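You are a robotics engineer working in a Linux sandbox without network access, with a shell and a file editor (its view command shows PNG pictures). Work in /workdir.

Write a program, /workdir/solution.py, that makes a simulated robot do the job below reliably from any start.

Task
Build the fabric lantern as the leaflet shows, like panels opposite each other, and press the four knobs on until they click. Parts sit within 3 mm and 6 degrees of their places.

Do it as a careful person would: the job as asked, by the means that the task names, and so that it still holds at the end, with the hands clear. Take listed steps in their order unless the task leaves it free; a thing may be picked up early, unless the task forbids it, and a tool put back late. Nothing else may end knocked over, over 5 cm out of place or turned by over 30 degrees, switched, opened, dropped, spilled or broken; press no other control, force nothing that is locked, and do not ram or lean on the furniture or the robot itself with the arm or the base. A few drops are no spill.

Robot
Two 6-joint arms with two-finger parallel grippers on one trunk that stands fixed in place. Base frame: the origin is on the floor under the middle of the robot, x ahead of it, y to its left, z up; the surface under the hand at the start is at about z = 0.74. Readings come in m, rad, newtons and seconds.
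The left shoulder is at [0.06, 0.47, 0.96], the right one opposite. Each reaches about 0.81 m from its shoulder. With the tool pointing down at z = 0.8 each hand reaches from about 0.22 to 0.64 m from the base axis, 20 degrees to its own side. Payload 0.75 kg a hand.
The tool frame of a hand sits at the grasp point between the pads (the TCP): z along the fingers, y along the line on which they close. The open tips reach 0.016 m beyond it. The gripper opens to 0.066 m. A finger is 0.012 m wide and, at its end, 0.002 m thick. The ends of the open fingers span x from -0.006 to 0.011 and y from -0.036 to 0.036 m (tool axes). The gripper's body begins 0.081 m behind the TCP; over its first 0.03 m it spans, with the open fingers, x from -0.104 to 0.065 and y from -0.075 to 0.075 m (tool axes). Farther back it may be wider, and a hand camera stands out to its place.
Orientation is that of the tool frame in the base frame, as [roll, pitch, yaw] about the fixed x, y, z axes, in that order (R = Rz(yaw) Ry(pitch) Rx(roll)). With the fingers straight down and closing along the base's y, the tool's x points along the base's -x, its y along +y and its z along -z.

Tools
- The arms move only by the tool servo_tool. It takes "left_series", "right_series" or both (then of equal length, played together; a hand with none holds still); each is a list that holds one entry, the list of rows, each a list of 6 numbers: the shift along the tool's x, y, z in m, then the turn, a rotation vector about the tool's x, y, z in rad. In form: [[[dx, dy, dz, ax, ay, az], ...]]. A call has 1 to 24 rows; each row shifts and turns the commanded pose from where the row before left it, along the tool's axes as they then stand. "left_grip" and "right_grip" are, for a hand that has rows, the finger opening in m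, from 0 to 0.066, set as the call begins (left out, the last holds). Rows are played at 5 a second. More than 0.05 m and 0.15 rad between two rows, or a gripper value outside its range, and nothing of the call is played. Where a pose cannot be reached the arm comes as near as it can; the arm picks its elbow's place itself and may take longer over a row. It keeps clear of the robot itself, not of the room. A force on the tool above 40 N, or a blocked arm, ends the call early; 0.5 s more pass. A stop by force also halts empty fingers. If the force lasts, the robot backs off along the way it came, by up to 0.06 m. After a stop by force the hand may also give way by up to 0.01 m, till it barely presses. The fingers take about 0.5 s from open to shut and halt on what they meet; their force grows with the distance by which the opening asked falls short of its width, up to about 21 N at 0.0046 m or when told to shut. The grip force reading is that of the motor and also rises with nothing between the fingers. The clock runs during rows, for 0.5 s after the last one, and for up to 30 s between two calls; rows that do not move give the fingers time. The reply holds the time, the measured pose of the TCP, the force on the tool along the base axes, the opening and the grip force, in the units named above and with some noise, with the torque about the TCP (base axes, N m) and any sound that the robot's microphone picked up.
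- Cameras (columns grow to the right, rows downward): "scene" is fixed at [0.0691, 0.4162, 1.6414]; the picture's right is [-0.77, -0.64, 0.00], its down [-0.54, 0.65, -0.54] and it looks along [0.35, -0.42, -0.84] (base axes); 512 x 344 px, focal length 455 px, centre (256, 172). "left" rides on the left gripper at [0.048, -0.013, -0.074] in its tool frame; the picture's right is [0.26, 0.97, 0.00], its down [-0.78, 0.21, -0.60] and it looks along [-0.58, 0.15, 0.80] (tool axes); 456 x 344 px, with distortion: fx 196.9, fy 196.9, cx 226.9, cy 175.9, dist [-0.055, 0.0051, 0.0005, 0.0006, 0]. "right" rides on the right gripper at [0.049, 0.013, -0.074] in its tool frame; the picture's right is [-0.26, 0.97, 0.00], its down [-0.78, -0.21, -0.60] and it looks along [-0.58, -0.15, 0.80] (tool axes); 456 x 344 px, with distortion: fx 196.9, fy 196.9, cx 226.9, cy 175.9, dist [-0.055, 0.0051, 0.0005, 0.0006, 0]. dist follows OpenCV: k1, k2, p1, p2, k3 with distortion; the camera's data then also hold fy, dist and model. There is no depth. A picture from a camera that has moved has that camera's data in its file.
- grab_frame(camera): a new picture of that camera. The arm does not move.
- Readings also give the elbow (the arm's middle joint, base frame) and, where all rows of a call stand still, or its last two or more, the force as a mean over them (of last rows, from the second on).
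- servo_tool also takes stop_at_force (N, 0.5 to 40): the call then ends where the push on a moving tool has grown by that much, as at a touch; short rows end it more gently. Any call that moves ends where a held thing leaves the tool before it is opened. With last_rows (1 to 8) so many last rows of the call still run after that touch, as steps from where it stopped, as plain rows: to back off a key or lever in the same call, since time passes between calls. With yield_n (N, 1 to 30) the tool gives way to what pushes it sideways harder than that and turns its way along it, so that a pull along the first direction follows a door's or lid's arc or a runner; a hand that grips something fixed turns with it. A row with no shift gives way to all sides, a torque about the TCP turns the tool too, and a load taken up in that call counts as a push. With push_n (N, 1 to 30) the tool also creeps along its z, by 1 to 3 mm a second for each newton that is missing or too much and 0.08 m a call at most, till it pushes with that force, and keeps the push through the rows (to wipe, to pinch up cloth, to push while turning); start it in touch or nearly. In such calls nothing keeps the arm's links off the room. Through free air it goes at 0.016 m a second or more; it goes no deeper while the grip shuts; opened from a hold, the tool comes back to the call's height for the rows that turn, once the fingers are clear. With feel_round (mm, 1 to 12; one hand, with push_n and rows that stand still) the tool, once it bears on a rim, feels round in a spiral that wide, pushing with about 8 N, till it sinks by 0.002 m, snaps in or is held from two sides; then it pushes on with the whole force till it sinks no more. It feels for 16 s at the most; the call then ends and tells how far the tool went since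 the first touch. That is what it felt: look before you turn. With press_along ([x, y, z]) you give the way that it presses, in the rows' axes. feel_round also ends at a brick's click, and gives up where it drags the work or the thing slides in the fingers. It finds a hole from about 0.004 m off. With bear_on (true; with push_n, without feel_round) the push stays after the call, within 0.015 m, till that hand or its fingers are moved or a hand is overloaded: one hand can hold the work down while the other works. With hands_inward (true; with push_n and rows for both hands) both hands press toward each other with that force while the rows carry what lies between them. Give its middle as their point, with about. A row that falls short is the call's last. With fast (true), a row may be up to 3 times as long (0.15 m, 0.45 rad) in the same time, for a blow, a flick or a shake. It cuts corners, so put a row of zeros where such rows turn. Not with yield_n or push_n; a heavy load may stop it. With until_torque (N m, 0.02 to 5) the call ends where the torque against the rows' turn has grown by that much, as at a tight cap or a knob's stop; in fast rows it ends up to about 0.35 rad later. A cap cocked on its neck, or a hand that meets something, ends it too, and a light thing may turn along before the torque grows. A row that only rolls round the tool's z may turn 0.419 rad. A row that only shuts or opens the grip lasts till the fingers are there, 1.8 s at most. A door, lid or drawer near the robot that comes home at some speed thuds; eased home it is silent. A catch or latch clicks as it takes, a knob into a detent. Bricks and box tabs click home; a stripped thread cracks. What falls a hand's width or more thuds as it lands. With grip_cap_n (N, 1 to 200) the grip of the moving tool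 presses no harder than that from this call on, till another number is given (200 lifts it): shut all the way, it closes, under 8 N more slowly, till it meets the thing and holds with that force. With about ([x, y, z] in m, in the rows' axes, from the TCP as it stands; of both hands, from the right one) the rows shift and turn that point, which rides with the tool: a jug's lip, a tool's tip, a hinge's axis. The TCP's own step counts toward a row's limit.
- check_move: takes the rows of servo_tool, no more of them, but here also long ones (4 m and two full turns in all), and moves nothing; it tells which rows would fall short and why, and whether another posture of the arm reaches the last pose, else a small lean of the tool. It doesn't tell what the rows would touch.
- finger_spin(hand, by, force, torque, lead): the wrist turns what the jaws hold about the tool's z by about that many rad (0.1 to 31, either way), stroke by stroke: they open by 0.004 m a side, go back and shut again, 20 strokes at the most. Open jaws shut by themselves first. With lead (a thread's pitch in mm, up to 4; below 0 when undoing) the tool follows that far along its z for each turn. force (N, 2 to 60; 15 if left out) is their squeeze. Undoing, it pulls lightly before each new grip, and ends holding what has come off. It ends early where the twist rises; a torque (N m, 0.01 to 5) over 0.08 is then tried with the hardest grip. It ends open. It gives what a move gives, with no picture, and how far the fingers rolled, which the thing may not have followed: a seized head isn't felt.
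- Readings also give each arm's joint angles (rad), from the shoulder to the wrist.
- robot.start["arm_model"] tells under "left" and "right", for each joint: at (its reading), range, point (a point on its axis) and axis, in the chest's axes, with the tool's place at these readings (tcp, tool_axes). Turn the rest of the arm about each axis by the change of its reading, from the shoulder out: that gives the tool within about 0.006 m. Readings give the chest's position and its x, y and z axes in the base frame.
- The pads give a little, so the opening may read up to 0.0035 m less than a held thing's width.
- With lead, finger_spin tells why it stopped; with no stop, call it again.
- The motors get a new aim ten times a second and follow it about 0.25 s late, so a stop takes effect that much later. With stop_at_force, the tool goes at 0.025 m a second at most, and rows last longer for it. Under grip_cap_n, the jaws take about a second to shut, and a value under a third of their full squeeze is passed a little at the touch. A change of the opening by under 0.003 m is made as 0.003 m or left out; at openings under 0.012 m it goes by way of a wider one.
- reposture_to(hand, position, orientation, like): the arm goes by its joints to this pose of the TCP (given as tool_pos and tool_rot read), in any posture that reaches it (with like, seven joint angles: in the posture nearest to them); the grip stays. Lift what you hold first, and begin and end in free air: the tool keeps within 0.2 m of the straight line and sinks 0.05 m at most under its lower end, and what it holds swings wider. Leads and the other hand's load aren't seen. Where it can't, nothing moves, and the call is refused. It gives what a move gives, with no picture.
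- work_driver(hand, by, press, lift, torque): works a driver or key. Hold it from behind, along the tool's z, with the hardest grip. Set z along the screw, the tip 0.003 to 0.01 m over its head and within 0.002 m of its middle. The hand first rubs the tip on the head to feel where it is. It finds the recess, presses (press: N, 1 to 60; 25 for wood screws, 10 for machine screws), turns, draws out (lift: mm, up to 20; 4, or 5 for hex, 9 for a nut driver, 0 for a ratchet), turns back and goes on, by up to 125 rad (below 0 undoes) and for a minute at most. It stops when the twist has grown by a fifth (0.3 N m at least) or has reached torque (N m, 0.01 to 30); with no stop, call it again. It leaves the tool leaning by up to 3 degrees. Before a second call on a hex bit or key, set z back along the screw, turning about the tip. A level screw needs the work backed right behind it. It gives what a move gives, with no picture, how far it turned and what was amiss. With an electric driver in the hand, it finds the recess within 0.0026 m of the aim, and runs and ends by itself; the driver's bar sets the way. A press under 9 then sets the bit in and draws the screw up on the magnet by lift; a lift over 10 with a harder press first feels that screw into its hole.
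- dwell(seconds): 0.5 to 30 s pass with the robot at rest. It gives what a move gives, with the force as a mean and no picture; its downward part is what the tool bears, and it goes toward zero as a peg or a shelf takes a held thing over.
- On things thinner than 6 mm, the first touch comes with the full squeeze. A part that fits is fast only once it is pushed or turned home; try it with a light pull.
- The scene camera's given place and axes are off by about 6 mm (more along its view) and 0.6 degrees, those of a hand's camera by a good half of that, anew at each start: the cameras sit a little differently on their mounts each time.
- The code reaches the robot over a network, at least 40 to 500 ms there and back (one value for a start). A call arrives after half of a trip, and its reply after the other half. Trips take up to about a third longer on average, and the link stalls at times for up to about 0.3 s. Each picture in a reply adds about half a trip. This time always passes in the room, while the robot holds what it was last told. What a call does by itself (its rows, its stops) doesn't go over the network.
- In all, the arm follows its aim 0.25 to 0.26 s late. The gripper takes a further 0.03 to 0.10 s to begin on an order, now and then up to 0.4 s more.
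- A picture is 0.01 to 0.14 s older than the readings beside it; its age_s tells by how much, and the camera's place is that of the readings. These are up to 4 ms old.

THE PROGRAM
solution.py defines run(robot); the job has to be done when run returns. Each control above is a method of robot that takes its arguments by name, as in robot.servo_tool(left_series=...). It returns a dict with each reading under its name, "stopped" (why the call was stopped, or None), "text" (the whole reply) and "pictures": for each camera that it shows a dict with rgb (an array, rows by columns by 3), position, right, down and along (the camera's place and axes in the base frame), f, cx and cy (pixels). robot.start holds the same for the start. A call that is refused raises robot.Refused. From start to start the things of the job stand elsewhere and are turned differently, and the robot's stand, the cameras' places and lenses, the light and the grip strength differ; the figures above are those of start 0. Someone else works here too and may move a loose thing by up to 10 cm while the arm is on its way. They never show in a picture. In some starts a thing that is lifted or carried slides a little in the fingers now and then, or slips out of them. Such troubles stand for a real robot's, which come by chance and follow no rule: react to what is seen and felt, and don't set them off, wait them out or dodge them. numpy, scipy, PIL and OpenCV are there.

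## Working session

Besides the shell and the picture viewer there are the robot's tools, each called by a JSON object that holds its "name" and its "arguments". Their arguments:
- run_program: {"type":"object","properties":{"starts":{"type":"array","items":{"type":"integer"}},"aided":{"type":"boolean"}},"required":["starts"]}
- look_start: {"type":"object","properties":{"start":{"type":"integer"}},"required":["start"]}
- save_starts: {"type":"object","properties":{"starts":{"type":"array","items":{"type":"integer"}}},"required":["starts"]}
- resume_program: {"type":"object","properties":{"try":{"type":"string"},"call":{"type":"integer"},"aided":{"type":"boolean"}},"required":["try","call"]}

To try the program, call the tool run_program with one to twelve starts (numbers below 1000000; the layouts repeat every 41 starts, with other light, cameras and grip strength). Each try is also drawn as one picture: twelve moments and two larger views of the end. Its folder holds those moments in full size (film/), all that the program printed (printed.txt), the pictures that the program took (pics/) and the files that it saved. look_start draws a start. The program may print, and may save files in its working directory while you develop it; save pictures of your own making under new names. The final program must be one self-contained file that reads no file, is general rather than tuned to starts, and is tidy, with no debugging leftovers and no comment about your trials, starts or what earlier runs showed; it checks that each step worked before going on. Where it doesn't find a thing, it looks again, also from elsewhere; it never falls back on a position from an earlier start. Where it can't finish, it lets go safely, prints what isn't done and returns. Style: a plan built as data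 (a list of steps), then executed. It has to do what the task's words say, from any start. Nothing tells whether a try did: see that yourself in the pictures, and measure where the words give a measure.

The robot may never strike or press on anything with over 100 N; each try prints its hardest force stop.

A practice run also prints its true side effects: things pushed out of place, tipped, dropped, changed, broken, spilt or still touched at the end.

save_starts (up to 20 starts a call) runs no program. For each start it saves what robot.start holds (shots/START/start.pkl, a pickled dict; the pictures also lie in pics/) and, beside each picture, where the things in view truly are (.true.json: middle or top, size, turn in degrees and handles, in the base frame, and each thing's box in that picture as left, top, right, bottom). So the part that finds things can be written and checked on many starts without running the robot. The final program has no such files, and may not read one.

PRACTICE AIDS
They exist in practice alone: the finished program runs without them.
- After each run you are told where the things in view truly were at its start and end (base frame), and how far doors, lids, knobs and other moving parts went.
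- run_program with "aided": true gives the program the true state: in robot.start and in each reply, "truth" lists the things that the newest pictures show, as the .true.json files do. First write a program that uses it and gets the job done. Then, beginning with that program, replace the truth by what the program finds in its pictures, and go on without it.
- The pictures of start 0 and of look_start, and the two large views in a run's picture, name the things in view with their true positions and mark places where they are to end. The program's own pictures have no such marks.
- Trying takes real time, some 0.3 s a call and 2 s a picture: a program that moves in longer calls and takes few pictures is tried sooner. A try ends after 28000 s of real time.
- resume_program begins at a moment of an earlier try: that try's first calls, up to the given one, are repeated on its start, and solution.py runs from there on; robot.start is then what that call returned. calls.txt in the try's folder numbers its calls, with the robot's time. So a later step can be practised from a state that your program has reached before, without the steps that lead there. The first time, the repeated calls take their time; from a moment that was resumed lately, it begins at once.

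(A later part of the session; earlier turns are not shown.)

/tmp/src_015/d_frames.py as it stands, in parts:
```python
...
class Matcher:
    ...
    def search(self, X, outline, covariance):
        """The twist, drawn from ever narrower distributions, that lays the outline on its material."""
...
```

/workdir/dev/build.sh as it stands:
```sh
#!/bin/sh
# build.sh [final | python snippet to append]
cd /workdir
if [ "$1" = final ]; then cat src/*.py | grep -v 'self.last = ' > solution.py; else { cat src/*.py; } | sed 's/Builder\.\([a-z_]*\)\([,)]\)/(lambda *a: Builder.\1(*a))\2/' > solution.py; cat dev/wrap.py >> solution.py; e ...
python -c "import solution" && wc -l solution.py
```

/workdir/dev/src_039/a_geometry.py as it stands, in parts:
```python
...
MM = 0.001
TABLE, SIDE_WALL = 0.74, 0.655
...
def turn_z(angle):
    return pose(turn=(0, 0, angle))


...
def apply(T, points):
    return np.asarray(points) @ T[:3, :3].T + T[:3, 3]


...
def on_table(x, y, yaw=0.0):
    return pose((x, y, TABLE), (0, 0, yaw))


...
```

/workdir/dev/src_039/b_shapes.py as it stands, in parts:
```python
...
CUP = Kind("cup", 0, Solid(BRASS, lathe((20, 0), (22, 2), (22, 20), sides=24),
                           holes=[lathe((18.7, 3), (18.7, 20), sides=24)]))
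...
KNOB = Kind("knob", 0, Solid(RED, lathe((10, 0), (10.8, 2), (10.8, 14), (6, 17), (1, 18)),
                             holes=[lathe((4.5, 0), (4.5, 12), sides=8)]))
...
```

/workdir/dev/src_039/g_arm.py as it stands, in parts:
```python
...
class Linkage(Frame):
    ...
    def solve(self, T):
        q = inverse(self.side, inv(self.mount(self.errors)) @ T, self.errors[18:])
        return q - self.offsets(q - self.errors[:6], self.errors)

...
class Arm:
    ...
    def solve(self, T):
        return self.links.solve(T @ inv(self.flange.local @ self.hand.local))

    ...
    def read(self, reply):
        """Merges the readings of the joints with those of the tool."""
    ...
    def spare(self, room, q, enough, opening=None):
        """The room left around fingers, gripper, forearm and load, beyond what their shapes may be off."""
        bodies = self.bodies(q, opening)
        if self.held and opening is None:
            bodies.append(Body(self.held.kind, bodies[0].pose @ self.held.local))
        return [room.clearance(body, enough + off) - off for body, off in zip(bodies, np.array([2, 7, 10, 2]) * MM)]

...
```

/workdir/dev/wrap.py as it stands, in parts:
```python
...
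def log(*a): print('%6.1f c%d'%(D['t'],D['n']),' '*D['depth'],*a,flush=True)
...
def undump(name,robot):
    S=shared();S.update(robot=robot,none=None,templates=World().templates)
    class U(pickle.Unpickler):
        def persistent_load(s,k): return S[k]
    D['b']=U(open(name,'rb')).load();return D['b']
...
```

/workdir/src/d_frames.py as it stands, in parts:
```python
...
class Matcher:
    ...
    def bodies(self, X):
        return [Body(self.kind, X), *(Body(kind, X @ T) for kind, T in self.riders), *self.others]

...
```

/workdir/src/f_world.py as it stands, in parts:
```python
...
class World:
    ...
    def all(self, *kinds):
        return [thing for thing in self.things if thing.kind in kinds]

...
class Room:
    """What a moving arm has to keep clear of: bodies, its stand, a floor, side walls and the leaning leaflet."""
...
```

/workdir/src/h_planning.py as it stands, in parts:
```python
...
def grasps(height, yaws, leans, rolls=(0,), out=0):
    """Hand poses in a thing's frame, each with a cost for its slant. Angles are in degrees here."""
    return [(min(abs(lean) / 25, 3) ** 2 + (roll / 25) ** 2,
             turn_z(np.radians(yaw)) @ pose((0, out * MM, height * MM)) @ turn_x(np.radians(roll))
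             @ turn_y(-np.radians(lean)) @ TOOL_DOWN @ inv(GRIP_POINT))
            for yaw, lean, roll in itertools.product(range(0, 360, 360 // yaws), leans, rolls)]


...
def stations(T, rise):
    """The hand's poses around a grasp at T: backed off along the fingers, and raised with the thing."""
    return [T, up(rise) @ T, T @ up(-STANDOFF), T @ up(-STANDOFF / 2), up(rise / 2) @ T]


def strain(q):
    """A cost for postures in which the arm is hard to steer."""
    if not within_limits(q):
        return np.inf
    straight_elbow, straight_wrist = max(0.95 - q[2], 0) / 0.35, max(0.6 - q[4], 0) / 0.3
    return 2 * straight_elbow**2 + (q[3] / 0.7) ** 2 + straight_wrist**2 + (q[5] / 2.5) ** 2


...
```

```bash
cd /workdir; cat > dev/q18.py <<'E'
import glob
for _f in sorted(glob.glob('/workdir/src/*.py')): exec(compile(open(_f).read(),_f,'exec'))
exec(open('/workdir/dev/wrap.py').read())
import re
ck=re.search(r'c(\d+) +===== set the cup',open('/workdir/runs/043_start227/log.txt').read())[1]
b=undump('/workdir/runs/043_start227/ck%s.pkl'%ck,None);w=b.world
L=w.leaflet;print([(round(y*1e3),round(L[abs(L[:,1]-y)<.001,0].min()*1e3)) for y in np.unique(L[:,1])])
for kind,h,op in((CUP,14,54),(KNOB,9.5,31.6)):
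  k=w.all(kind)[0];room=Room(w,w.bodies(k))
  for x in (.62,.64):
    P=on_table(x,-.01);arm=b.arms[1];R=[]
    for yaw in range(0,360,10):
        for lean in range(-72,73,8):
            T=P@turn_z(np.radians(yaw))@grasps(h,1,[lean])[0][1]
            S=stations(T,0);qs=[arm.solve(s) for s in S];st=max(strain(q) for q in qs)
            if st<np.inf:
                sp=np.min([arm.spare(room,q,.02,op*MM) for q in qs],0)*1e3
                R.append((min(sp),yaw,lean,round(st,1),sp,(apply(T,arm.bodies(qs[0],op*MM)[0].kind.points)[:,2].min()-TABLE)*1e3))
    R.sort(key=lambda r:-r[0]);print(kind.name,x,len(R))
    for r in R[:3]: print('   ',*r[1:])
E
OMP_NUM_THREADS=1 python dev/q18.py; cat dev/moved.py | head -20; python dev/moved.py 2>&1 | tail -40 | cut -c1-150
```

```text
[(-210, 695), (-185, 695), (-160, 695), (-135, 695), (-110, 695), (-85, 695), (-60, 695), (-35, 695), (-10, 695), (15, 695)]
cup 0.62 11
    20 48 2.3 [ 5.7  2.9 14.7] 7.682368193154598
    30 48 2.7 [5.7 0.4 7.6] 7.682368193154598
    20 56 5.9 [ 5.5 -9.8 17.1] 7.514003368768507
cup 0.64 0
knob 0.62 9
    30 48 2.8 [-11.4  -3.    6. ] 3.182368193154539
    50 48 2.6 [-11.8  -3.4 -11.8] 3.182368193154539
    20 56 6.1 [-11.  -13.5  17. ] 3.0140033687685586
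knob 0.64 0
# moves of things not caused by a grasp: first sighting at a new place
import pickle,sys,glob,numpy as np
for d in sorted(glob.glob(f'/workdir/runs/{sys.argv[1]}_*')):
    rec,_=pickle.load(open(d+'/rec2.pkl','rb'));seen={};t=0;out=[];first=None;held=False
    for n,(name,k,o) in enumerate(rec):
        t=o.get('t',t)
        if name=='servo_tool' and first is None and 0 in(k.get('left_grip'),k.get('right_grip')): first=(n,t)
        for th in o.get('truth') or []:
            c=np.array(th['centre'])*1e3;L=seen.setdefault(th['name'],[])
            m=[s for s in L if np.linalg.norm(c-s[0])<12]
            if m: m[0][1]=t
            else:
                if len(L)>=(4 if th['name'] in('red knob','grooved post') else 2 if 'lantern panel' in th['name'] else 1) and abs(c[2]-L[0][0][2])<2: out.append('%s c%d t%.0f (old last seen %.0f)'%(th['name'][-6:],n,t,min(s[1] for s in L)))
                L.append([c,t])
    print(d.split('_')[-1],'grip',first,*out[:5],sep=' | ')
Traceback (most recent call last):
  File "/workdir/dev/moved.py", line 3, in <module>
    for d in sorted(glob.glob(f'/workdir/runs/{sys.argv[1]}_*')):
                                               ~~~~~~~~^^^
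IndexError: list index out of range
```

```bash
cd /workdir; grep "===== set the cup" runs/043_start228/log.txt; dev/build.sh "Thing.close_looks=0;resume('043_start236',143,'clear the space','clear the space')"
```

```text
 195.4 c93  ===== set the cup into the base
2407 solution.py
```

{"name": "resume_program", "arguments": {"try": "043_start236", "call": 143, "aided": true}}

```text
start 236: the program ran to its end; ended at 370 s after 15 calls; force stops 0; side effects: none; picture: runs/044_start236/film.png
truly, at the start (base frame, m): lantern base middle [0.476, -0.125, 0.752], turned 145.0 degrees; brass candle cup middle [0.324, 0.039, 0.75], turned 19.0 degrees; battery candle middle [0.233, -0.291, 0.769], turned 1.0 degrees; grooved post middle [0.497, 0.274, 0.835], turned -162.0 degrees; red lantern panel middle [0.418, -0.311, 0.815], turned -24.0 degrees; grooved post middle [0.513, 0.225, 0.835], turned 108.0 degrees; cream lantern panel middle [0.401, -0.349, 0.815], turned -24.0 degrees; grooved post middle [0.529, 0.175, 0.835], turned 108.0 degrees; red lantern panel middle [0.381, -0.393, 0.815], turned -24.0 degrees; grooved post middle [0.544, 0.126, 0.835], turned -162.0 degrees; cream lantern panel middle [0.359, -0.442, 0.815], turned -24.0 degrees; lantern top frame middle [0.358, 0.206, 0.768], turned -167.0 degrees; red knob middle [0.474, 0.059, 0.749], turned -9.0 degrees; red knob middle [0.216, 0.001, 0.749], turned 91.0 degrees; red knob middle [0.247, 0.158, 0.749], turned 74.0 degrees; red knob middle [0.31, -0.045, 0.749], turned 100.0 degrees
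truly, at the end (base frame, m): lantern base middle [0.283, -0.073, 0.752], turned 112.0 degrees; brass candle cup middle [0.283, -0.072, 0.767], turned 13.0 degrees; battery candle middle [0.283, -0.072, 0.79], turned -117.0 degrees; grooved post middle [0.497, 0.274, 0.835], turned -162.0 degrees; red lantern panel middle [0.418, -0.311, 0.815], turned -24.0 degrees; grooved post middle [0.513, 0.225, 0.835], turned 108.0 degrees; cream lantern panel middle [0.401, -0.349, 0.815], turned -24.0 degrees; grooved post middle [0.529, 0.175, 0.835], turned 108.0 degrees; red lantern panel middle [0.381, -0.393, 0.815], turned -24.0 degrees; grooved post middle [0.544, 0.126, 0.835], turned -162.0 degrees; cream lantern panel middle [0.359, -0.442, 0.815], turned -24.0 degrees; lantern top frame middle [0.32, 0.29, 0.768], turned -162.0 degrees; red knob middle [0.474, 0.059, 0.749], turned -9.0 degrees; red knob middle [0.337, 0.438, 0.749], turned 51.0 degrees; red knob middle [0.564, -0.361, 0.749], turned 59.0 degrees; panel block middle [0.39, -0.374, 0.752], turned -114.0 degrees
```

```bash
cd /workdir; d=$(ls -dt runs/* | head -1); echo $d; cut -c1-150 $d/log.txt | head -50
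```

```text
runs/044_start236
   0.0 c143  ===== clear the space around the base
   0.0 c143  >clear_work_space 
   0.0 c143   >set_aside  knob[221.   3. 749.]
clear the space around the base: there is no way to move the knob
   0.0 c143  >clear_work_space 
   0.0 c143   >set_aside  knob[221.   3. 749.]
clear the space around the base: there is no way to move the knob
   0.0 c143  >clear_work_space 
   0.0 c143   >set_aside  knob[221.   3. 749.]
   0.0 c143    >seize  knob[221.   3. 749.] left cost 19.9 lean 40 goal [345. 440. 740.]
   0.0 c143     >park right
 336.4 c144      move r 14 [ 293.  -447.7 1068.9] F [5.7 0.2 4.2] open 56.2 
 337.6 c145     move l 1 [358.2 254.4 829.9] F [ 3.9 -2.1 -2. ] open 32.0 
 341.6 c146     move l 16 [241.2  19.  782.7] F [-6.1  8.6  2.2] open 32.0 
 341.6 c147     look l  bas:96 can!:55 cup:100 kno:89
 344.7 c148     move l 9 [222.3   3.3 749.2] F [-4.5  7.2  4. ] open 32.0 
 345.9 c149     move l 1 [223.4   2.2 748.2] F [-5.7  7.6  4.1] open 20.9 
 347.9 c150    move l 6 [244.6  17.5 782.1] F [ 6.1 -7.1 -5.1] open 20.9 
 347.9 c150    >carry_over  left  0.03
 357.8 c151     move l 21 [344.6 440.  779.4] F [-7.9  0.8  3.3] open 20.9 
 357.8 c152    look l  top!:75/75 *kno:100
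 360.4 c153    move l 6 [346.5 440.5 756.5] F [ 2.  -0.5  2.4] open 20.9 
 362.1 c154    move l 5 [343.6 440.7 747.9] F [-1.9 -0.4  4.9] open 20.9 
 362.1 c154    >let_go left 
 364.1 c155     move l 1 [343.6 440.6 747.8] F [ 2.1  0.8 -0.5] open 40.0 
 366.1 c156     move l 6 [367.8 438.6 782.9] F [-1.9  0.1 -5. ] open 40.0 
 366.1 c157    look l  top:82 kno:94
 366.1 c157  ===== take the hands away
 366.1 c157  >withdraw 
 366.1 c157   >park left
 369.4 c158    move l 10 [ 290.   455.7 1065.8] F [ 5.5 -0.2  3.6] open 40.0 
 369.4 c158   >park right
The lantern is built.
 369.4 c158  real 90 cpu 33
```

```bash
cd /workdir; dev/build.sh "Thing.close_looks=0;resume('043_start228',93,'set the cup','set the cup')
_p=Builder.pick;ONCE=[1]
def pick(self,carry):
    if ONCE:
        ONCE.pop();self.seize(carry);self.steer(carry.thing,up(.008)@carry.thing.pose,touching=True);a=carry.arm;a.grip(.066);h=a.held;a.held=None;a.aim(a.hand.pose@up(-.04));a.grip(0);a.held=h;a.drop()
    return _p(self,carry)
Builder.pick=pick"
```

```text
2413 solution.py
```

{"name": "resume_program", "arguments": {"try": "043_start228", "call": 93, "aided": true}}

```text
start 228: the program ran to its end; ended at 319 s after 71 calls; force stops 0; side effects: none; picture: runs/045_start228/film.png
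truly, at the start (base frame, m): lantern base middle [0.433, 0.077, 0.752], turned -67.0 degrees; brass candle cup middle [0.618, -0.235, 0.75], turned 81.0 degrees; battery candle middle [0.437, -0.104, 0.769], turned 113.0 degrees; grooved post middle [0.589, 0.211, 0.835], turned -168.0 degrees; red lantern panel middle [0.449, -0.205, 0.815], turned 23.0 degrees; grooved post middle [0.6, 0.16, 0.835], turned 102.0 degrees; cream lantern panel middle [0.465, -0.244, 0.815], turned 23.0 degrees; grooved post middle [0.611, 0.109, 0.835], turned 102.0 degrees; red lantern panel middle [0.484, -0.288, 0.815], turned 23.0 degrees; grooved post middle [0.622, 0.059, 0.835], turned -168.0 degrees; cream lantern panel middle [0.505, -0.338, 0.815], turned 23.0 degrees; lantern top frame middle [0.44, 0.284, 0.768], turned 71.0 degrees; red knob middle [0.328, -0.13, 0.749], turned -111.0 degrees; red knob middle [0.552, -0.109, 0.749], turned -84.0 degrees; red knob middle [0.555, 0.353, 0.749], turned 162.0 degrees; red knob middle [0.31, -0.026, 0.749], turned -62.0 degrees
truly, at the end (base frame, m): lantern base middle [0.357, -0.063, 0.752], turned -59.0 degrees; brass candle cup middle [0.357, -0.062, 0.767], turned 108.0 degrees; battery candle middle [0.32, -0.355, 0.769], turned 48.0 degrees; grooved post middle [0.589, 0.211, 0.835], turned -168.0 degrees; red lantern panel middle [0.449, -0.205, 0.815], turned 23.0 degrees; grooved post middle [0.6, 0.16, 0.835], turned 102.0 degrees; cream lantern panel middle [0.465, -0.244, 0.815], turned 23.0 degrees; grooved post middle [0.611, 0.109, 0.835], turned 102.0 degrees; red lantern panel middle [0.484, -0.288, 0.815], turned 23.0 degrees; grooved post middle [0.622, 0.059, 0.835], turned -168.0 degrees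; cream lantern panel middle [0.505, -0.338, 0.815], turned 23.0 degrees; lantern top frame middle [0.44, 0.284, 0.768], turned 71.0 degrees; red knob middle [0.371, -0.43, 0.749], turned -171.0 degrees; red knob middle [0.552, -0.109, 0.749], turned -84.0 degrees; red knob middle [0.555, 0.353, 0.749], turned 162.0 degrees; red knob middle [0.318, -0.282, 0.749], turned -2.0 degrees
```

```bash
cd /workdir; d=$(ls -dt runs/* | head -1); echo $d; grep -v " move " $d/log.txt | cut -c1-110 | head -60
```

```text
runs/045_start228
   0.0 c93  ===== set the cup into the base
   0.0 c93  >fit  cup[ 0.  0. 18.]
   0.0 c93   >seize  cup[ 620. -241.  750.] right cost 3.6 lean 10 goal [360. -67. 758.]
 201.0 c96    look r  RK:82 cup:98
 202.5 c98    look r  RK:100 cup:98
 215.1 c105   >drop right
 215.1 c105    >forget  cup[ 621. -248.  801.]
set the cup into the base: the cup slipped out of the fingers
 215.1 c105  >fit  cup[ 0.  0. 18.]
 215.1 c105   >scan 
 218.0 c107    FOUND cup[ 628. -236.  750.] tilt 0
 218.0 c107    look r  RK:100 red:80 cre:96 red:85 bas:100 cre:97 top:100 kno:100
 218.0 c107   >examine  cup[ 628. -236.  750.]
 218.0 c107   >examine  cup[ 628. -236.  750.]
 221.0 c109    look r  cre:89 RK:93 red!:77/85 cre:93 cup:92 kno:86
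 221.0 c109   >examine  cup[ 628. -236.  750.]
 224.3 c111    look r  cre:100 RK!:100 red:91 red:91 RK:93 pos:84 pos:79/82 pos:81 pos:63/76 top:98 cup:89 kno
 224.3 c111   >examine  cup[ 628. -236.  750.]
 228.1 c113    look r  RK:90 cre!:52/71 red:88 cre:95 cup:93
 228.1 c113   >examine  cup[ 628. -236.  750.]
 232.0 c115    look r  RK:80 bas!:77/77 cup:97 kno:100
 232.0 c115   >examine  cup[ 628. -236.  750.]
 237.5 c117    look r  RK:94 red!:56 cre:73/87 red:78/79 cup:89
 237.5 c117   >examine  cup[ 628. -236.  750.]
 240.4 c119    look r  RK:82 red:98 cre:89 red:85 cup:84
 240.4 c119   >examine  cup[ 628. -236.  750.]
 243.1 c121    look r  RK!:100 red:90 cre:94 cup:89/58/57/58/52/20/32/47/47/48/49/56/41/28/28/40/60/86/89
 243.1 c121   >examine  cup[ 628. -236.  750.]
 246.2 c123    look r  RK!:100 RK:100 cup:87/48/64/54/40/25/41/53/48/46/47/44/24/30/51/56/54/82/85 kno:100
 246.2 c123   >examine  cup[ 628. -236.  750.]
 249.6 c125    look r  RK:76/80 cre:86 red!:77/88 cre:94 cup:100/74/63/28/39/31/48/52/61/55/57/28/28/45/64/61/
 249.6 c125   >seize  cup[ 628. -236.  750.] right cost 4.8 lean 10 goal [360. -68. 758.]
 254.9 c128    look r  cup:97
 256.4 c130    look r  RK!:100 cup:96
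 264.9 c134   >carry_over  right  0.02
 264.9 c134    >park left
 273.6 c136   >insert  cup[358. -66. 791.] base[360. -68. 752.]  
 273.6 c136    >post_watcher  right   False
 279.4 c138    look l OFF [ 1.2  1.4 24.1 -7.2 -8.4 -1.3] bas:89 RK:87 red:82 *cup:84 can:72/78 kno:88 kno:64/
 279.4 c139    look r OFF [ 1.4  1.7 24.2 -6.6 -4.5 -0.1] bas:99 red:87 RK:100 RK:91 pos:89 *cup:95 pos:85 pos
 279.4 c139    again OFF [ 1.4  1.7 24.2 -6.3 -4.   0.3] *cup:85 *cup:94
 288.2 c144    look l OFF [-1.1 -0.9  7.6  1.   1.8  0.1] bas:86 RK:100 red:83 *cup!:56/61 can:66/66 kno:88
 288.2 c145    look r OFF [-1.2 -0.8  7.4  2.9  2.7 -0.1] bas:96 RK:100 RK:89 pos:88 *cup:97 pos:81 pos:82 pos
 288.2 c145    again OFF [-1.2 -0.7  7.4  3.3  2.9 -0.1] *cup:51/61 *cup:97
 297.6 c150    look l OFF [ 2.  -1.3 10.2 -3.9 -5.   0.2] bas:88 RK:87 red:86 *cup:67/77 can:62/62 kno:75/94 k
 297.6 c151    look r OFF [ 2.  -1.2 10.2 -1.6 -5.4 -0.4] bas:97 RK:100 RK:89 pos:92 *cup:99 pos:79/82 pos:85 
 297.6 c151    again OFF [ 2.  -1.2 10.2 -1.5 -5.3 -0.4] *cup:67/78 *cup:99
 302.5 c154    look l OFF [-0.3  0.1 10.  -0.9  1.1  0.3] bas:88 RK:87 red:86 *cup!:58/64 can:62/74 kno:91
 302.5 c155    look r OFF [-0.3 -0.3  9.7  0.1  0.7  1. ] bas:97 RK:100 RK:89 pos:90 *cup:97 pos:81 pos:83 pos
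 302.5 c155    again OFF [-0.3 -0.3  9.7  0.2  0.7  1.1] *cup:63/61 *cup:98
 306.4 c158   >let_go right 
 309.2 c161   look l OFF [ 0.3 -0.5 -1.4  4.6 -1.5 -0. ] bas:89 RK:82 red:85 cup:70/71 can:66/79 kno:88 kno:64
 309.2 c162   look r OFF [ 1.  -0.4 -1.1  2.1 -8.8 -0. ] bas:98 red!:79 RK:100 RK:89 pos:89 pos:84 pos:88 pos:
 309.2 c162  ===== take the hands away
 309.2 c162  >withdraw 
 309.2 c162   >park left
 315.0 c163   >park right
The lantern is built.
 318.7 c164  real 124 cpu 12
```

```bash
cd /workdir; for f in $(grep -l "top frame slipped" runs/0[34]*/log.txt); do echo $f; grep -B12 -m1 "top frame slipped" $f | cut -c1-140 | grep -v "drop\|forget\|STOPPED"; done | head -70; sed -n '/^TOP = /,/^RACK_TOP/p' src/b_shapes.py
```

```text
runs/033_start144/log.txt
 829.8 c385    >post_watcher  left   False
 836.2 c386     move r 22 [ 363.3 -107.   973.3] F [-11.   -6.8  -0.1] open 23.9 
 836.2 c387    look r OFF [-0.4  0.7 28.7 39.9 -1.7 12. ] *top:80 pos:70 red:83 pos!:59 cre:90 pos!:79 cre:87 red!:12 pos!:38 kno:100
 836.2 c388    look l OFF [-0.8  1.6 28.1 41.8 -1.7 12.7] *top:98 pos!:30 red!:46 cre!:25 RK:99 can!:72 cup!:64 kno:89
 836.2 c388    again OFF [-0.7  1.7 28.2 41.5 -1.4 12.4] *top:78/76 *top:99
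 841.0 c389    move l 8 [303.5 -68.9 973.5] F [  8.5 -16.3   2.3] open 9.0 OFF [ 1.1  0.4 21.3 -1.  -2.9  1.9]
 843.9 c390    TEXT stopped in row 7 (left hand): the held thing left the tool; the commanded pose is now the measured one
 843.9 c390    >take_command left
 845.1 c391    move l 7 [303.4 -68.1 974.8] F [-1.6  5.  -2.5] open 0.0 
lay the top frame on the pins: the top frame slipped out of the fingers
runs/034_start28/log.txt
 943.1 c433   >insert  top frame[289. -69. 965.] base[290. -69. 752.]  
 943.1 c433    >post_watcher  left   False
 949.2 c434     move r 23 [ 362.1 -136.5  976.4] F [-8.7 -3.8  0.3] open 24.0 
 949.2 c435    look r OFF [-0.7  0.6 32.9 -6.3 -5.4 -2.5] *top:65/65 pos:91 red:68 pos:85 cre!:64 pos!:56 cre!:65 pos!:69 red!:54 RK:84 kno:
 949.2 c436    look l OFF [-1.   2.1 32.6 -4.9 -5.3 -5.3] *top:88 pos!:86 red!:29 pos!:87 red!:76 cre:96 RK:94 can!:86 cup:88 kno:100
 949.2 c436    again OFF [-1.   2.2 32.6 -5.1 -5.2 -5.3] *top:65/65 *top:88
 953.2 c437    move l 7 [290.8 -69.6 974. ] F [  5.8 -12.9   2. ] open 8.8 OFF [ 0.2  0.6 25.9 -4.2  1.4 -4.4]
 955.5 c438    move l 7 [291.  -70.3 969.6] F [  6.2 -14.    0.8] open 8.8 OFF [ 0.3  0.2 21.5  1.6 -2.2  0.1]
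 955.5 c438    RIGDROP top frame[291. -69. 953.] OFF [ 0.3  0.2 21.5  1.6 -2.2  0.1]
RIG top frame
 957.0 c439    move l 1 [291.  -70.5 969.2] F [  6.6 -15.6   2.4] open 13.9 
lay the top frame on the pins: the top frame slipped out of the fingers
runs/034_start29/log.txt
 754.4 c390     move r 24 [ 268.7 -174.3  972.8] F [ 0.9 -0.3  4.2] open 23.8 
 754.4 c391    look r OFF [ 1.1 -0.2 32.9  4.4 -0.1  6.1] *top:75/75 pos:91 red:92 pos:91 cre:89 pos!:75 cre:93 pos:91 red!:54 RK:99
 754.4 c392    look l OFF [ 1.5  0.2 32.9  3.5 -1.9  5.2] *top:91 pos!:5 cre!:17 red!:5 RK:85 can!:61 cup:83 kno!:100
 754.4 c392    again OFF [ 1.5  0.2 32.8  3.2 -1.9  4.8] *top:76/76 *top:91
 757.4 c393    move l 7 [291.9 -71.9 969.3] F [  6.7 -16.7   1.9] open 9.0 OFF [ 0.7  0.7 20.6  2.9  0.4  3.5]
 759.4 c394    move l 7 [291.9 -71.9 969.2] F [  7.6 -16.8   1.8] open 9.0 OFF [ 0.7  0.7 20.5  1.7  1.1  6.1]
 761.4 c395    move l 7 [291.8 -72.7 971.8] F [  6.6 -15.    1.8] open 9.0 OFF [ 0.3 -0.2 23.1 -1.4  1.1  5.2]
 763.4 c396    move l 7 [291.  -72.3 968.8] F [  8.4 -17.1   1.5] open 9.0 OFF [-0.4  0.6 20.1  1.6  2.7  0.5]
 763.4 c396    RIGDROP top frame[291. -71. 952.] OFF [-0.4  0.6 20.1  1.6  2.7  0.5]
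RIG top frame
 764.4 c397    move l 1 [290.9 -72.6 970.8] F [  6.2 -15.8   2.6] open 14.0 
lay the top frame on the pins: the top frame slipped out of the fingers
runs/043_start228/log.txt
 894.2 c524   >seize  top frame[446. 279. 768.] left cost 1.7 lean 24 goal [359. -68. 904.]
 895.9 c525    move l 1 [ 314.1   15.5 1016.6] F [ 0.4 -1.7 -2.6] open 34.2 
 900.5 c526    move l 18 [462.4 271.1 821.3] F [-11.6   6.1   2.6] open 34.2 
 900.5 c527    look l  top:96 RK:100 pos:70 bas:78/74 cre:89 red:82 pos!:28 pos:89
 903.6 c528    move l 11 [446.1 279.1 785.8] F [ 0.8 -0.9  2.6] open 34.2 
 904.6 c529    move l 1 [445.5 278.9 784.7] F [ 5.4 -1.9  4.9] open 8.8 
 906.9 c530   TEXT stopped in row 6 (left hand): the held thing left the tool; the commanded pose is now the measured one
 906.9 c530   >take_command left
 907.7 c531   move l 6 [443.8 278.3 816.5] F [-3.6  1.3 -1. ] open 0.0 
lay the top frame on the pins: the top frame slipped out of the fingers
TOP = Kind("top frame", 2,
           Solid(WALNUT, box(68, 68, 0, PLATE), holes=[
               box(37, 37, 0, PLATE), *(lathe((4.7, 0), (4.7, PLATE), at=at, sides=12) for at in CORNERS)]),
           Solid(PALE, lathe((4.9, -36), (4.9, 36), at=(HANDLE, 0), sides=12)[:, ::-1]),
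           *(Solid(PALE, lathe((9, PLATE), (6, 46), at=(50 * end, 0), sides=8),
                   box(6, 5, 45, 56, (42 * end, 0)), rough=True) for end in (-1, 1)))
RACK_TOP, STAND_FRONT = 24, 190
```

```bash
cd /workdir; cat dev/slide.py | head -30; grep -n "HANDLE" src/b_shapes.py | head -2; python - <<'E'
import glob,re,collections
C=collections.Counter();N=0;Z=[]
for f in sorted(glob.glob('runs/0[234]*/log.txt')):
    t=open(f).read()
    if 'RIG' in t or '===== find all' not in t: continue
    N+=1
    s=re.findall(r'the ([a-z ]+) slipped out',t)
    if s: print(f.split('/')[1],s)
    C.update(s)
    if m:=re.search(r'>insert  top frame.*?again OFF \[([^\]]*)\]',t,re.S): Z.append(float(m[1].split()[2]))
print(N,C);print(sorted(Z))
E
```

```text
import sys,glob,re,numpy as np
HV=dict(cup=20,can=31,pos=30,red=173,cre=173,top=33,kno=20.5)
for d in sorted(sum([glob.glob(f'/workdir/runs/{a}_*') for a in sys.argv[1:]],[])):
    out=[];cur=None
    for l in open(d+'/log.txt'):
        m=re.search(r'>insert\s+(\w\w\w)',l)
        if m: cur=m[1]
        elif cur and ' again ' in l:
            v=np.array(re.search(r'OFF \[(.*?)\]',l)[1].split(),float);v[2]-=HV[cur]
            t=np.linalg.norm(v[3:5]);out.append('%s%+.0f/%.0f'%(cur[:2],v[2],t) if abs(v[2])>3.5 or t>50 else '.');cur=None
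        elif '>drop' in l: out.append('DROP')
    print(d.split('/')[-1],' '.join(out))
5:TENON, SOCKET, BASE_TOP, POST_LENGTH, PIN, PLATE, HANDLE = 16, 50, 24, 140, 19, 8, 50
124:           Solid(PALE, lathe((4.9, -36), (4.9, 36), at=(HANDLE, 0), sides=12)[:, ::-1]),
021_start1 ['base']
021_start5 ['top frame']
027_start4 ['top frame']
028_start1 ['post']
028_start11 ['cup']
028_start50 ['cup']
031_start33 ['base']
032_start115 ['base']
033_start144 ['top frame']
038_start197 ['base']
040_start207 ['cream panel']
040_start209 ['base']
040_start213 ['cup']
043_start228 ['top frame']
114 Counter({'base': 5, 'top frame': 4, 'cup': 3, 'post': 1, 'cream panel': 1})
[21.4, 22.5, 25.6, 26.5, 26.7, 27.0, 27.3, 27.5, 27.9, 27.9, 28.1, 28.2, 28.3, 28.4, 28.5, 28.6, 28.7, 28.9, 28.9, 29.0, 29.2, 29.4, 29.5, 29.6, 29.6, 29.7, 29.7, 29.7, 29.8, 29.8, 29.9, 30.0, 30.1, 30.2, 30.2, 30.2, 30.3, 30.3, 30.4, 30.5, 30.5, 30.5, 30.6, 30.7, 30.8, 30.8, 30.9, 30.9, 31.0, 31.1, 31.1, 31.2, 31.2, 31.3, 31.3, 31.4, 31.4, 31.4, 31.5, 31.6, 31.6, 31.7, 31.7, 31.8, 31.9, 32.0, 32.1, 32.3, 32.4, 32.5, 32.6, 32.7, 33.0, 33.1, 33.3, 33.4, 33.5, 33.5, 33.8, 33.9, 34.1, 34.1, 34.4, 34.5, 34.6, 35.4, 35.4]
```

```bash
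cd /workdir; cp -r src dev/src_046; dev/build.sh final; awk 'length>120' solution.py | wc -l; python -m pyflakes solution.py 2>&1 | head -5; grep -c "self.last\b\|truth\|pickle" solution.py; diff dev/final_042.py solution.py | grep -c '^[<>]'
```

```text
2270 solution.py
0
python3.13: No module named pyflakes
0
74
```

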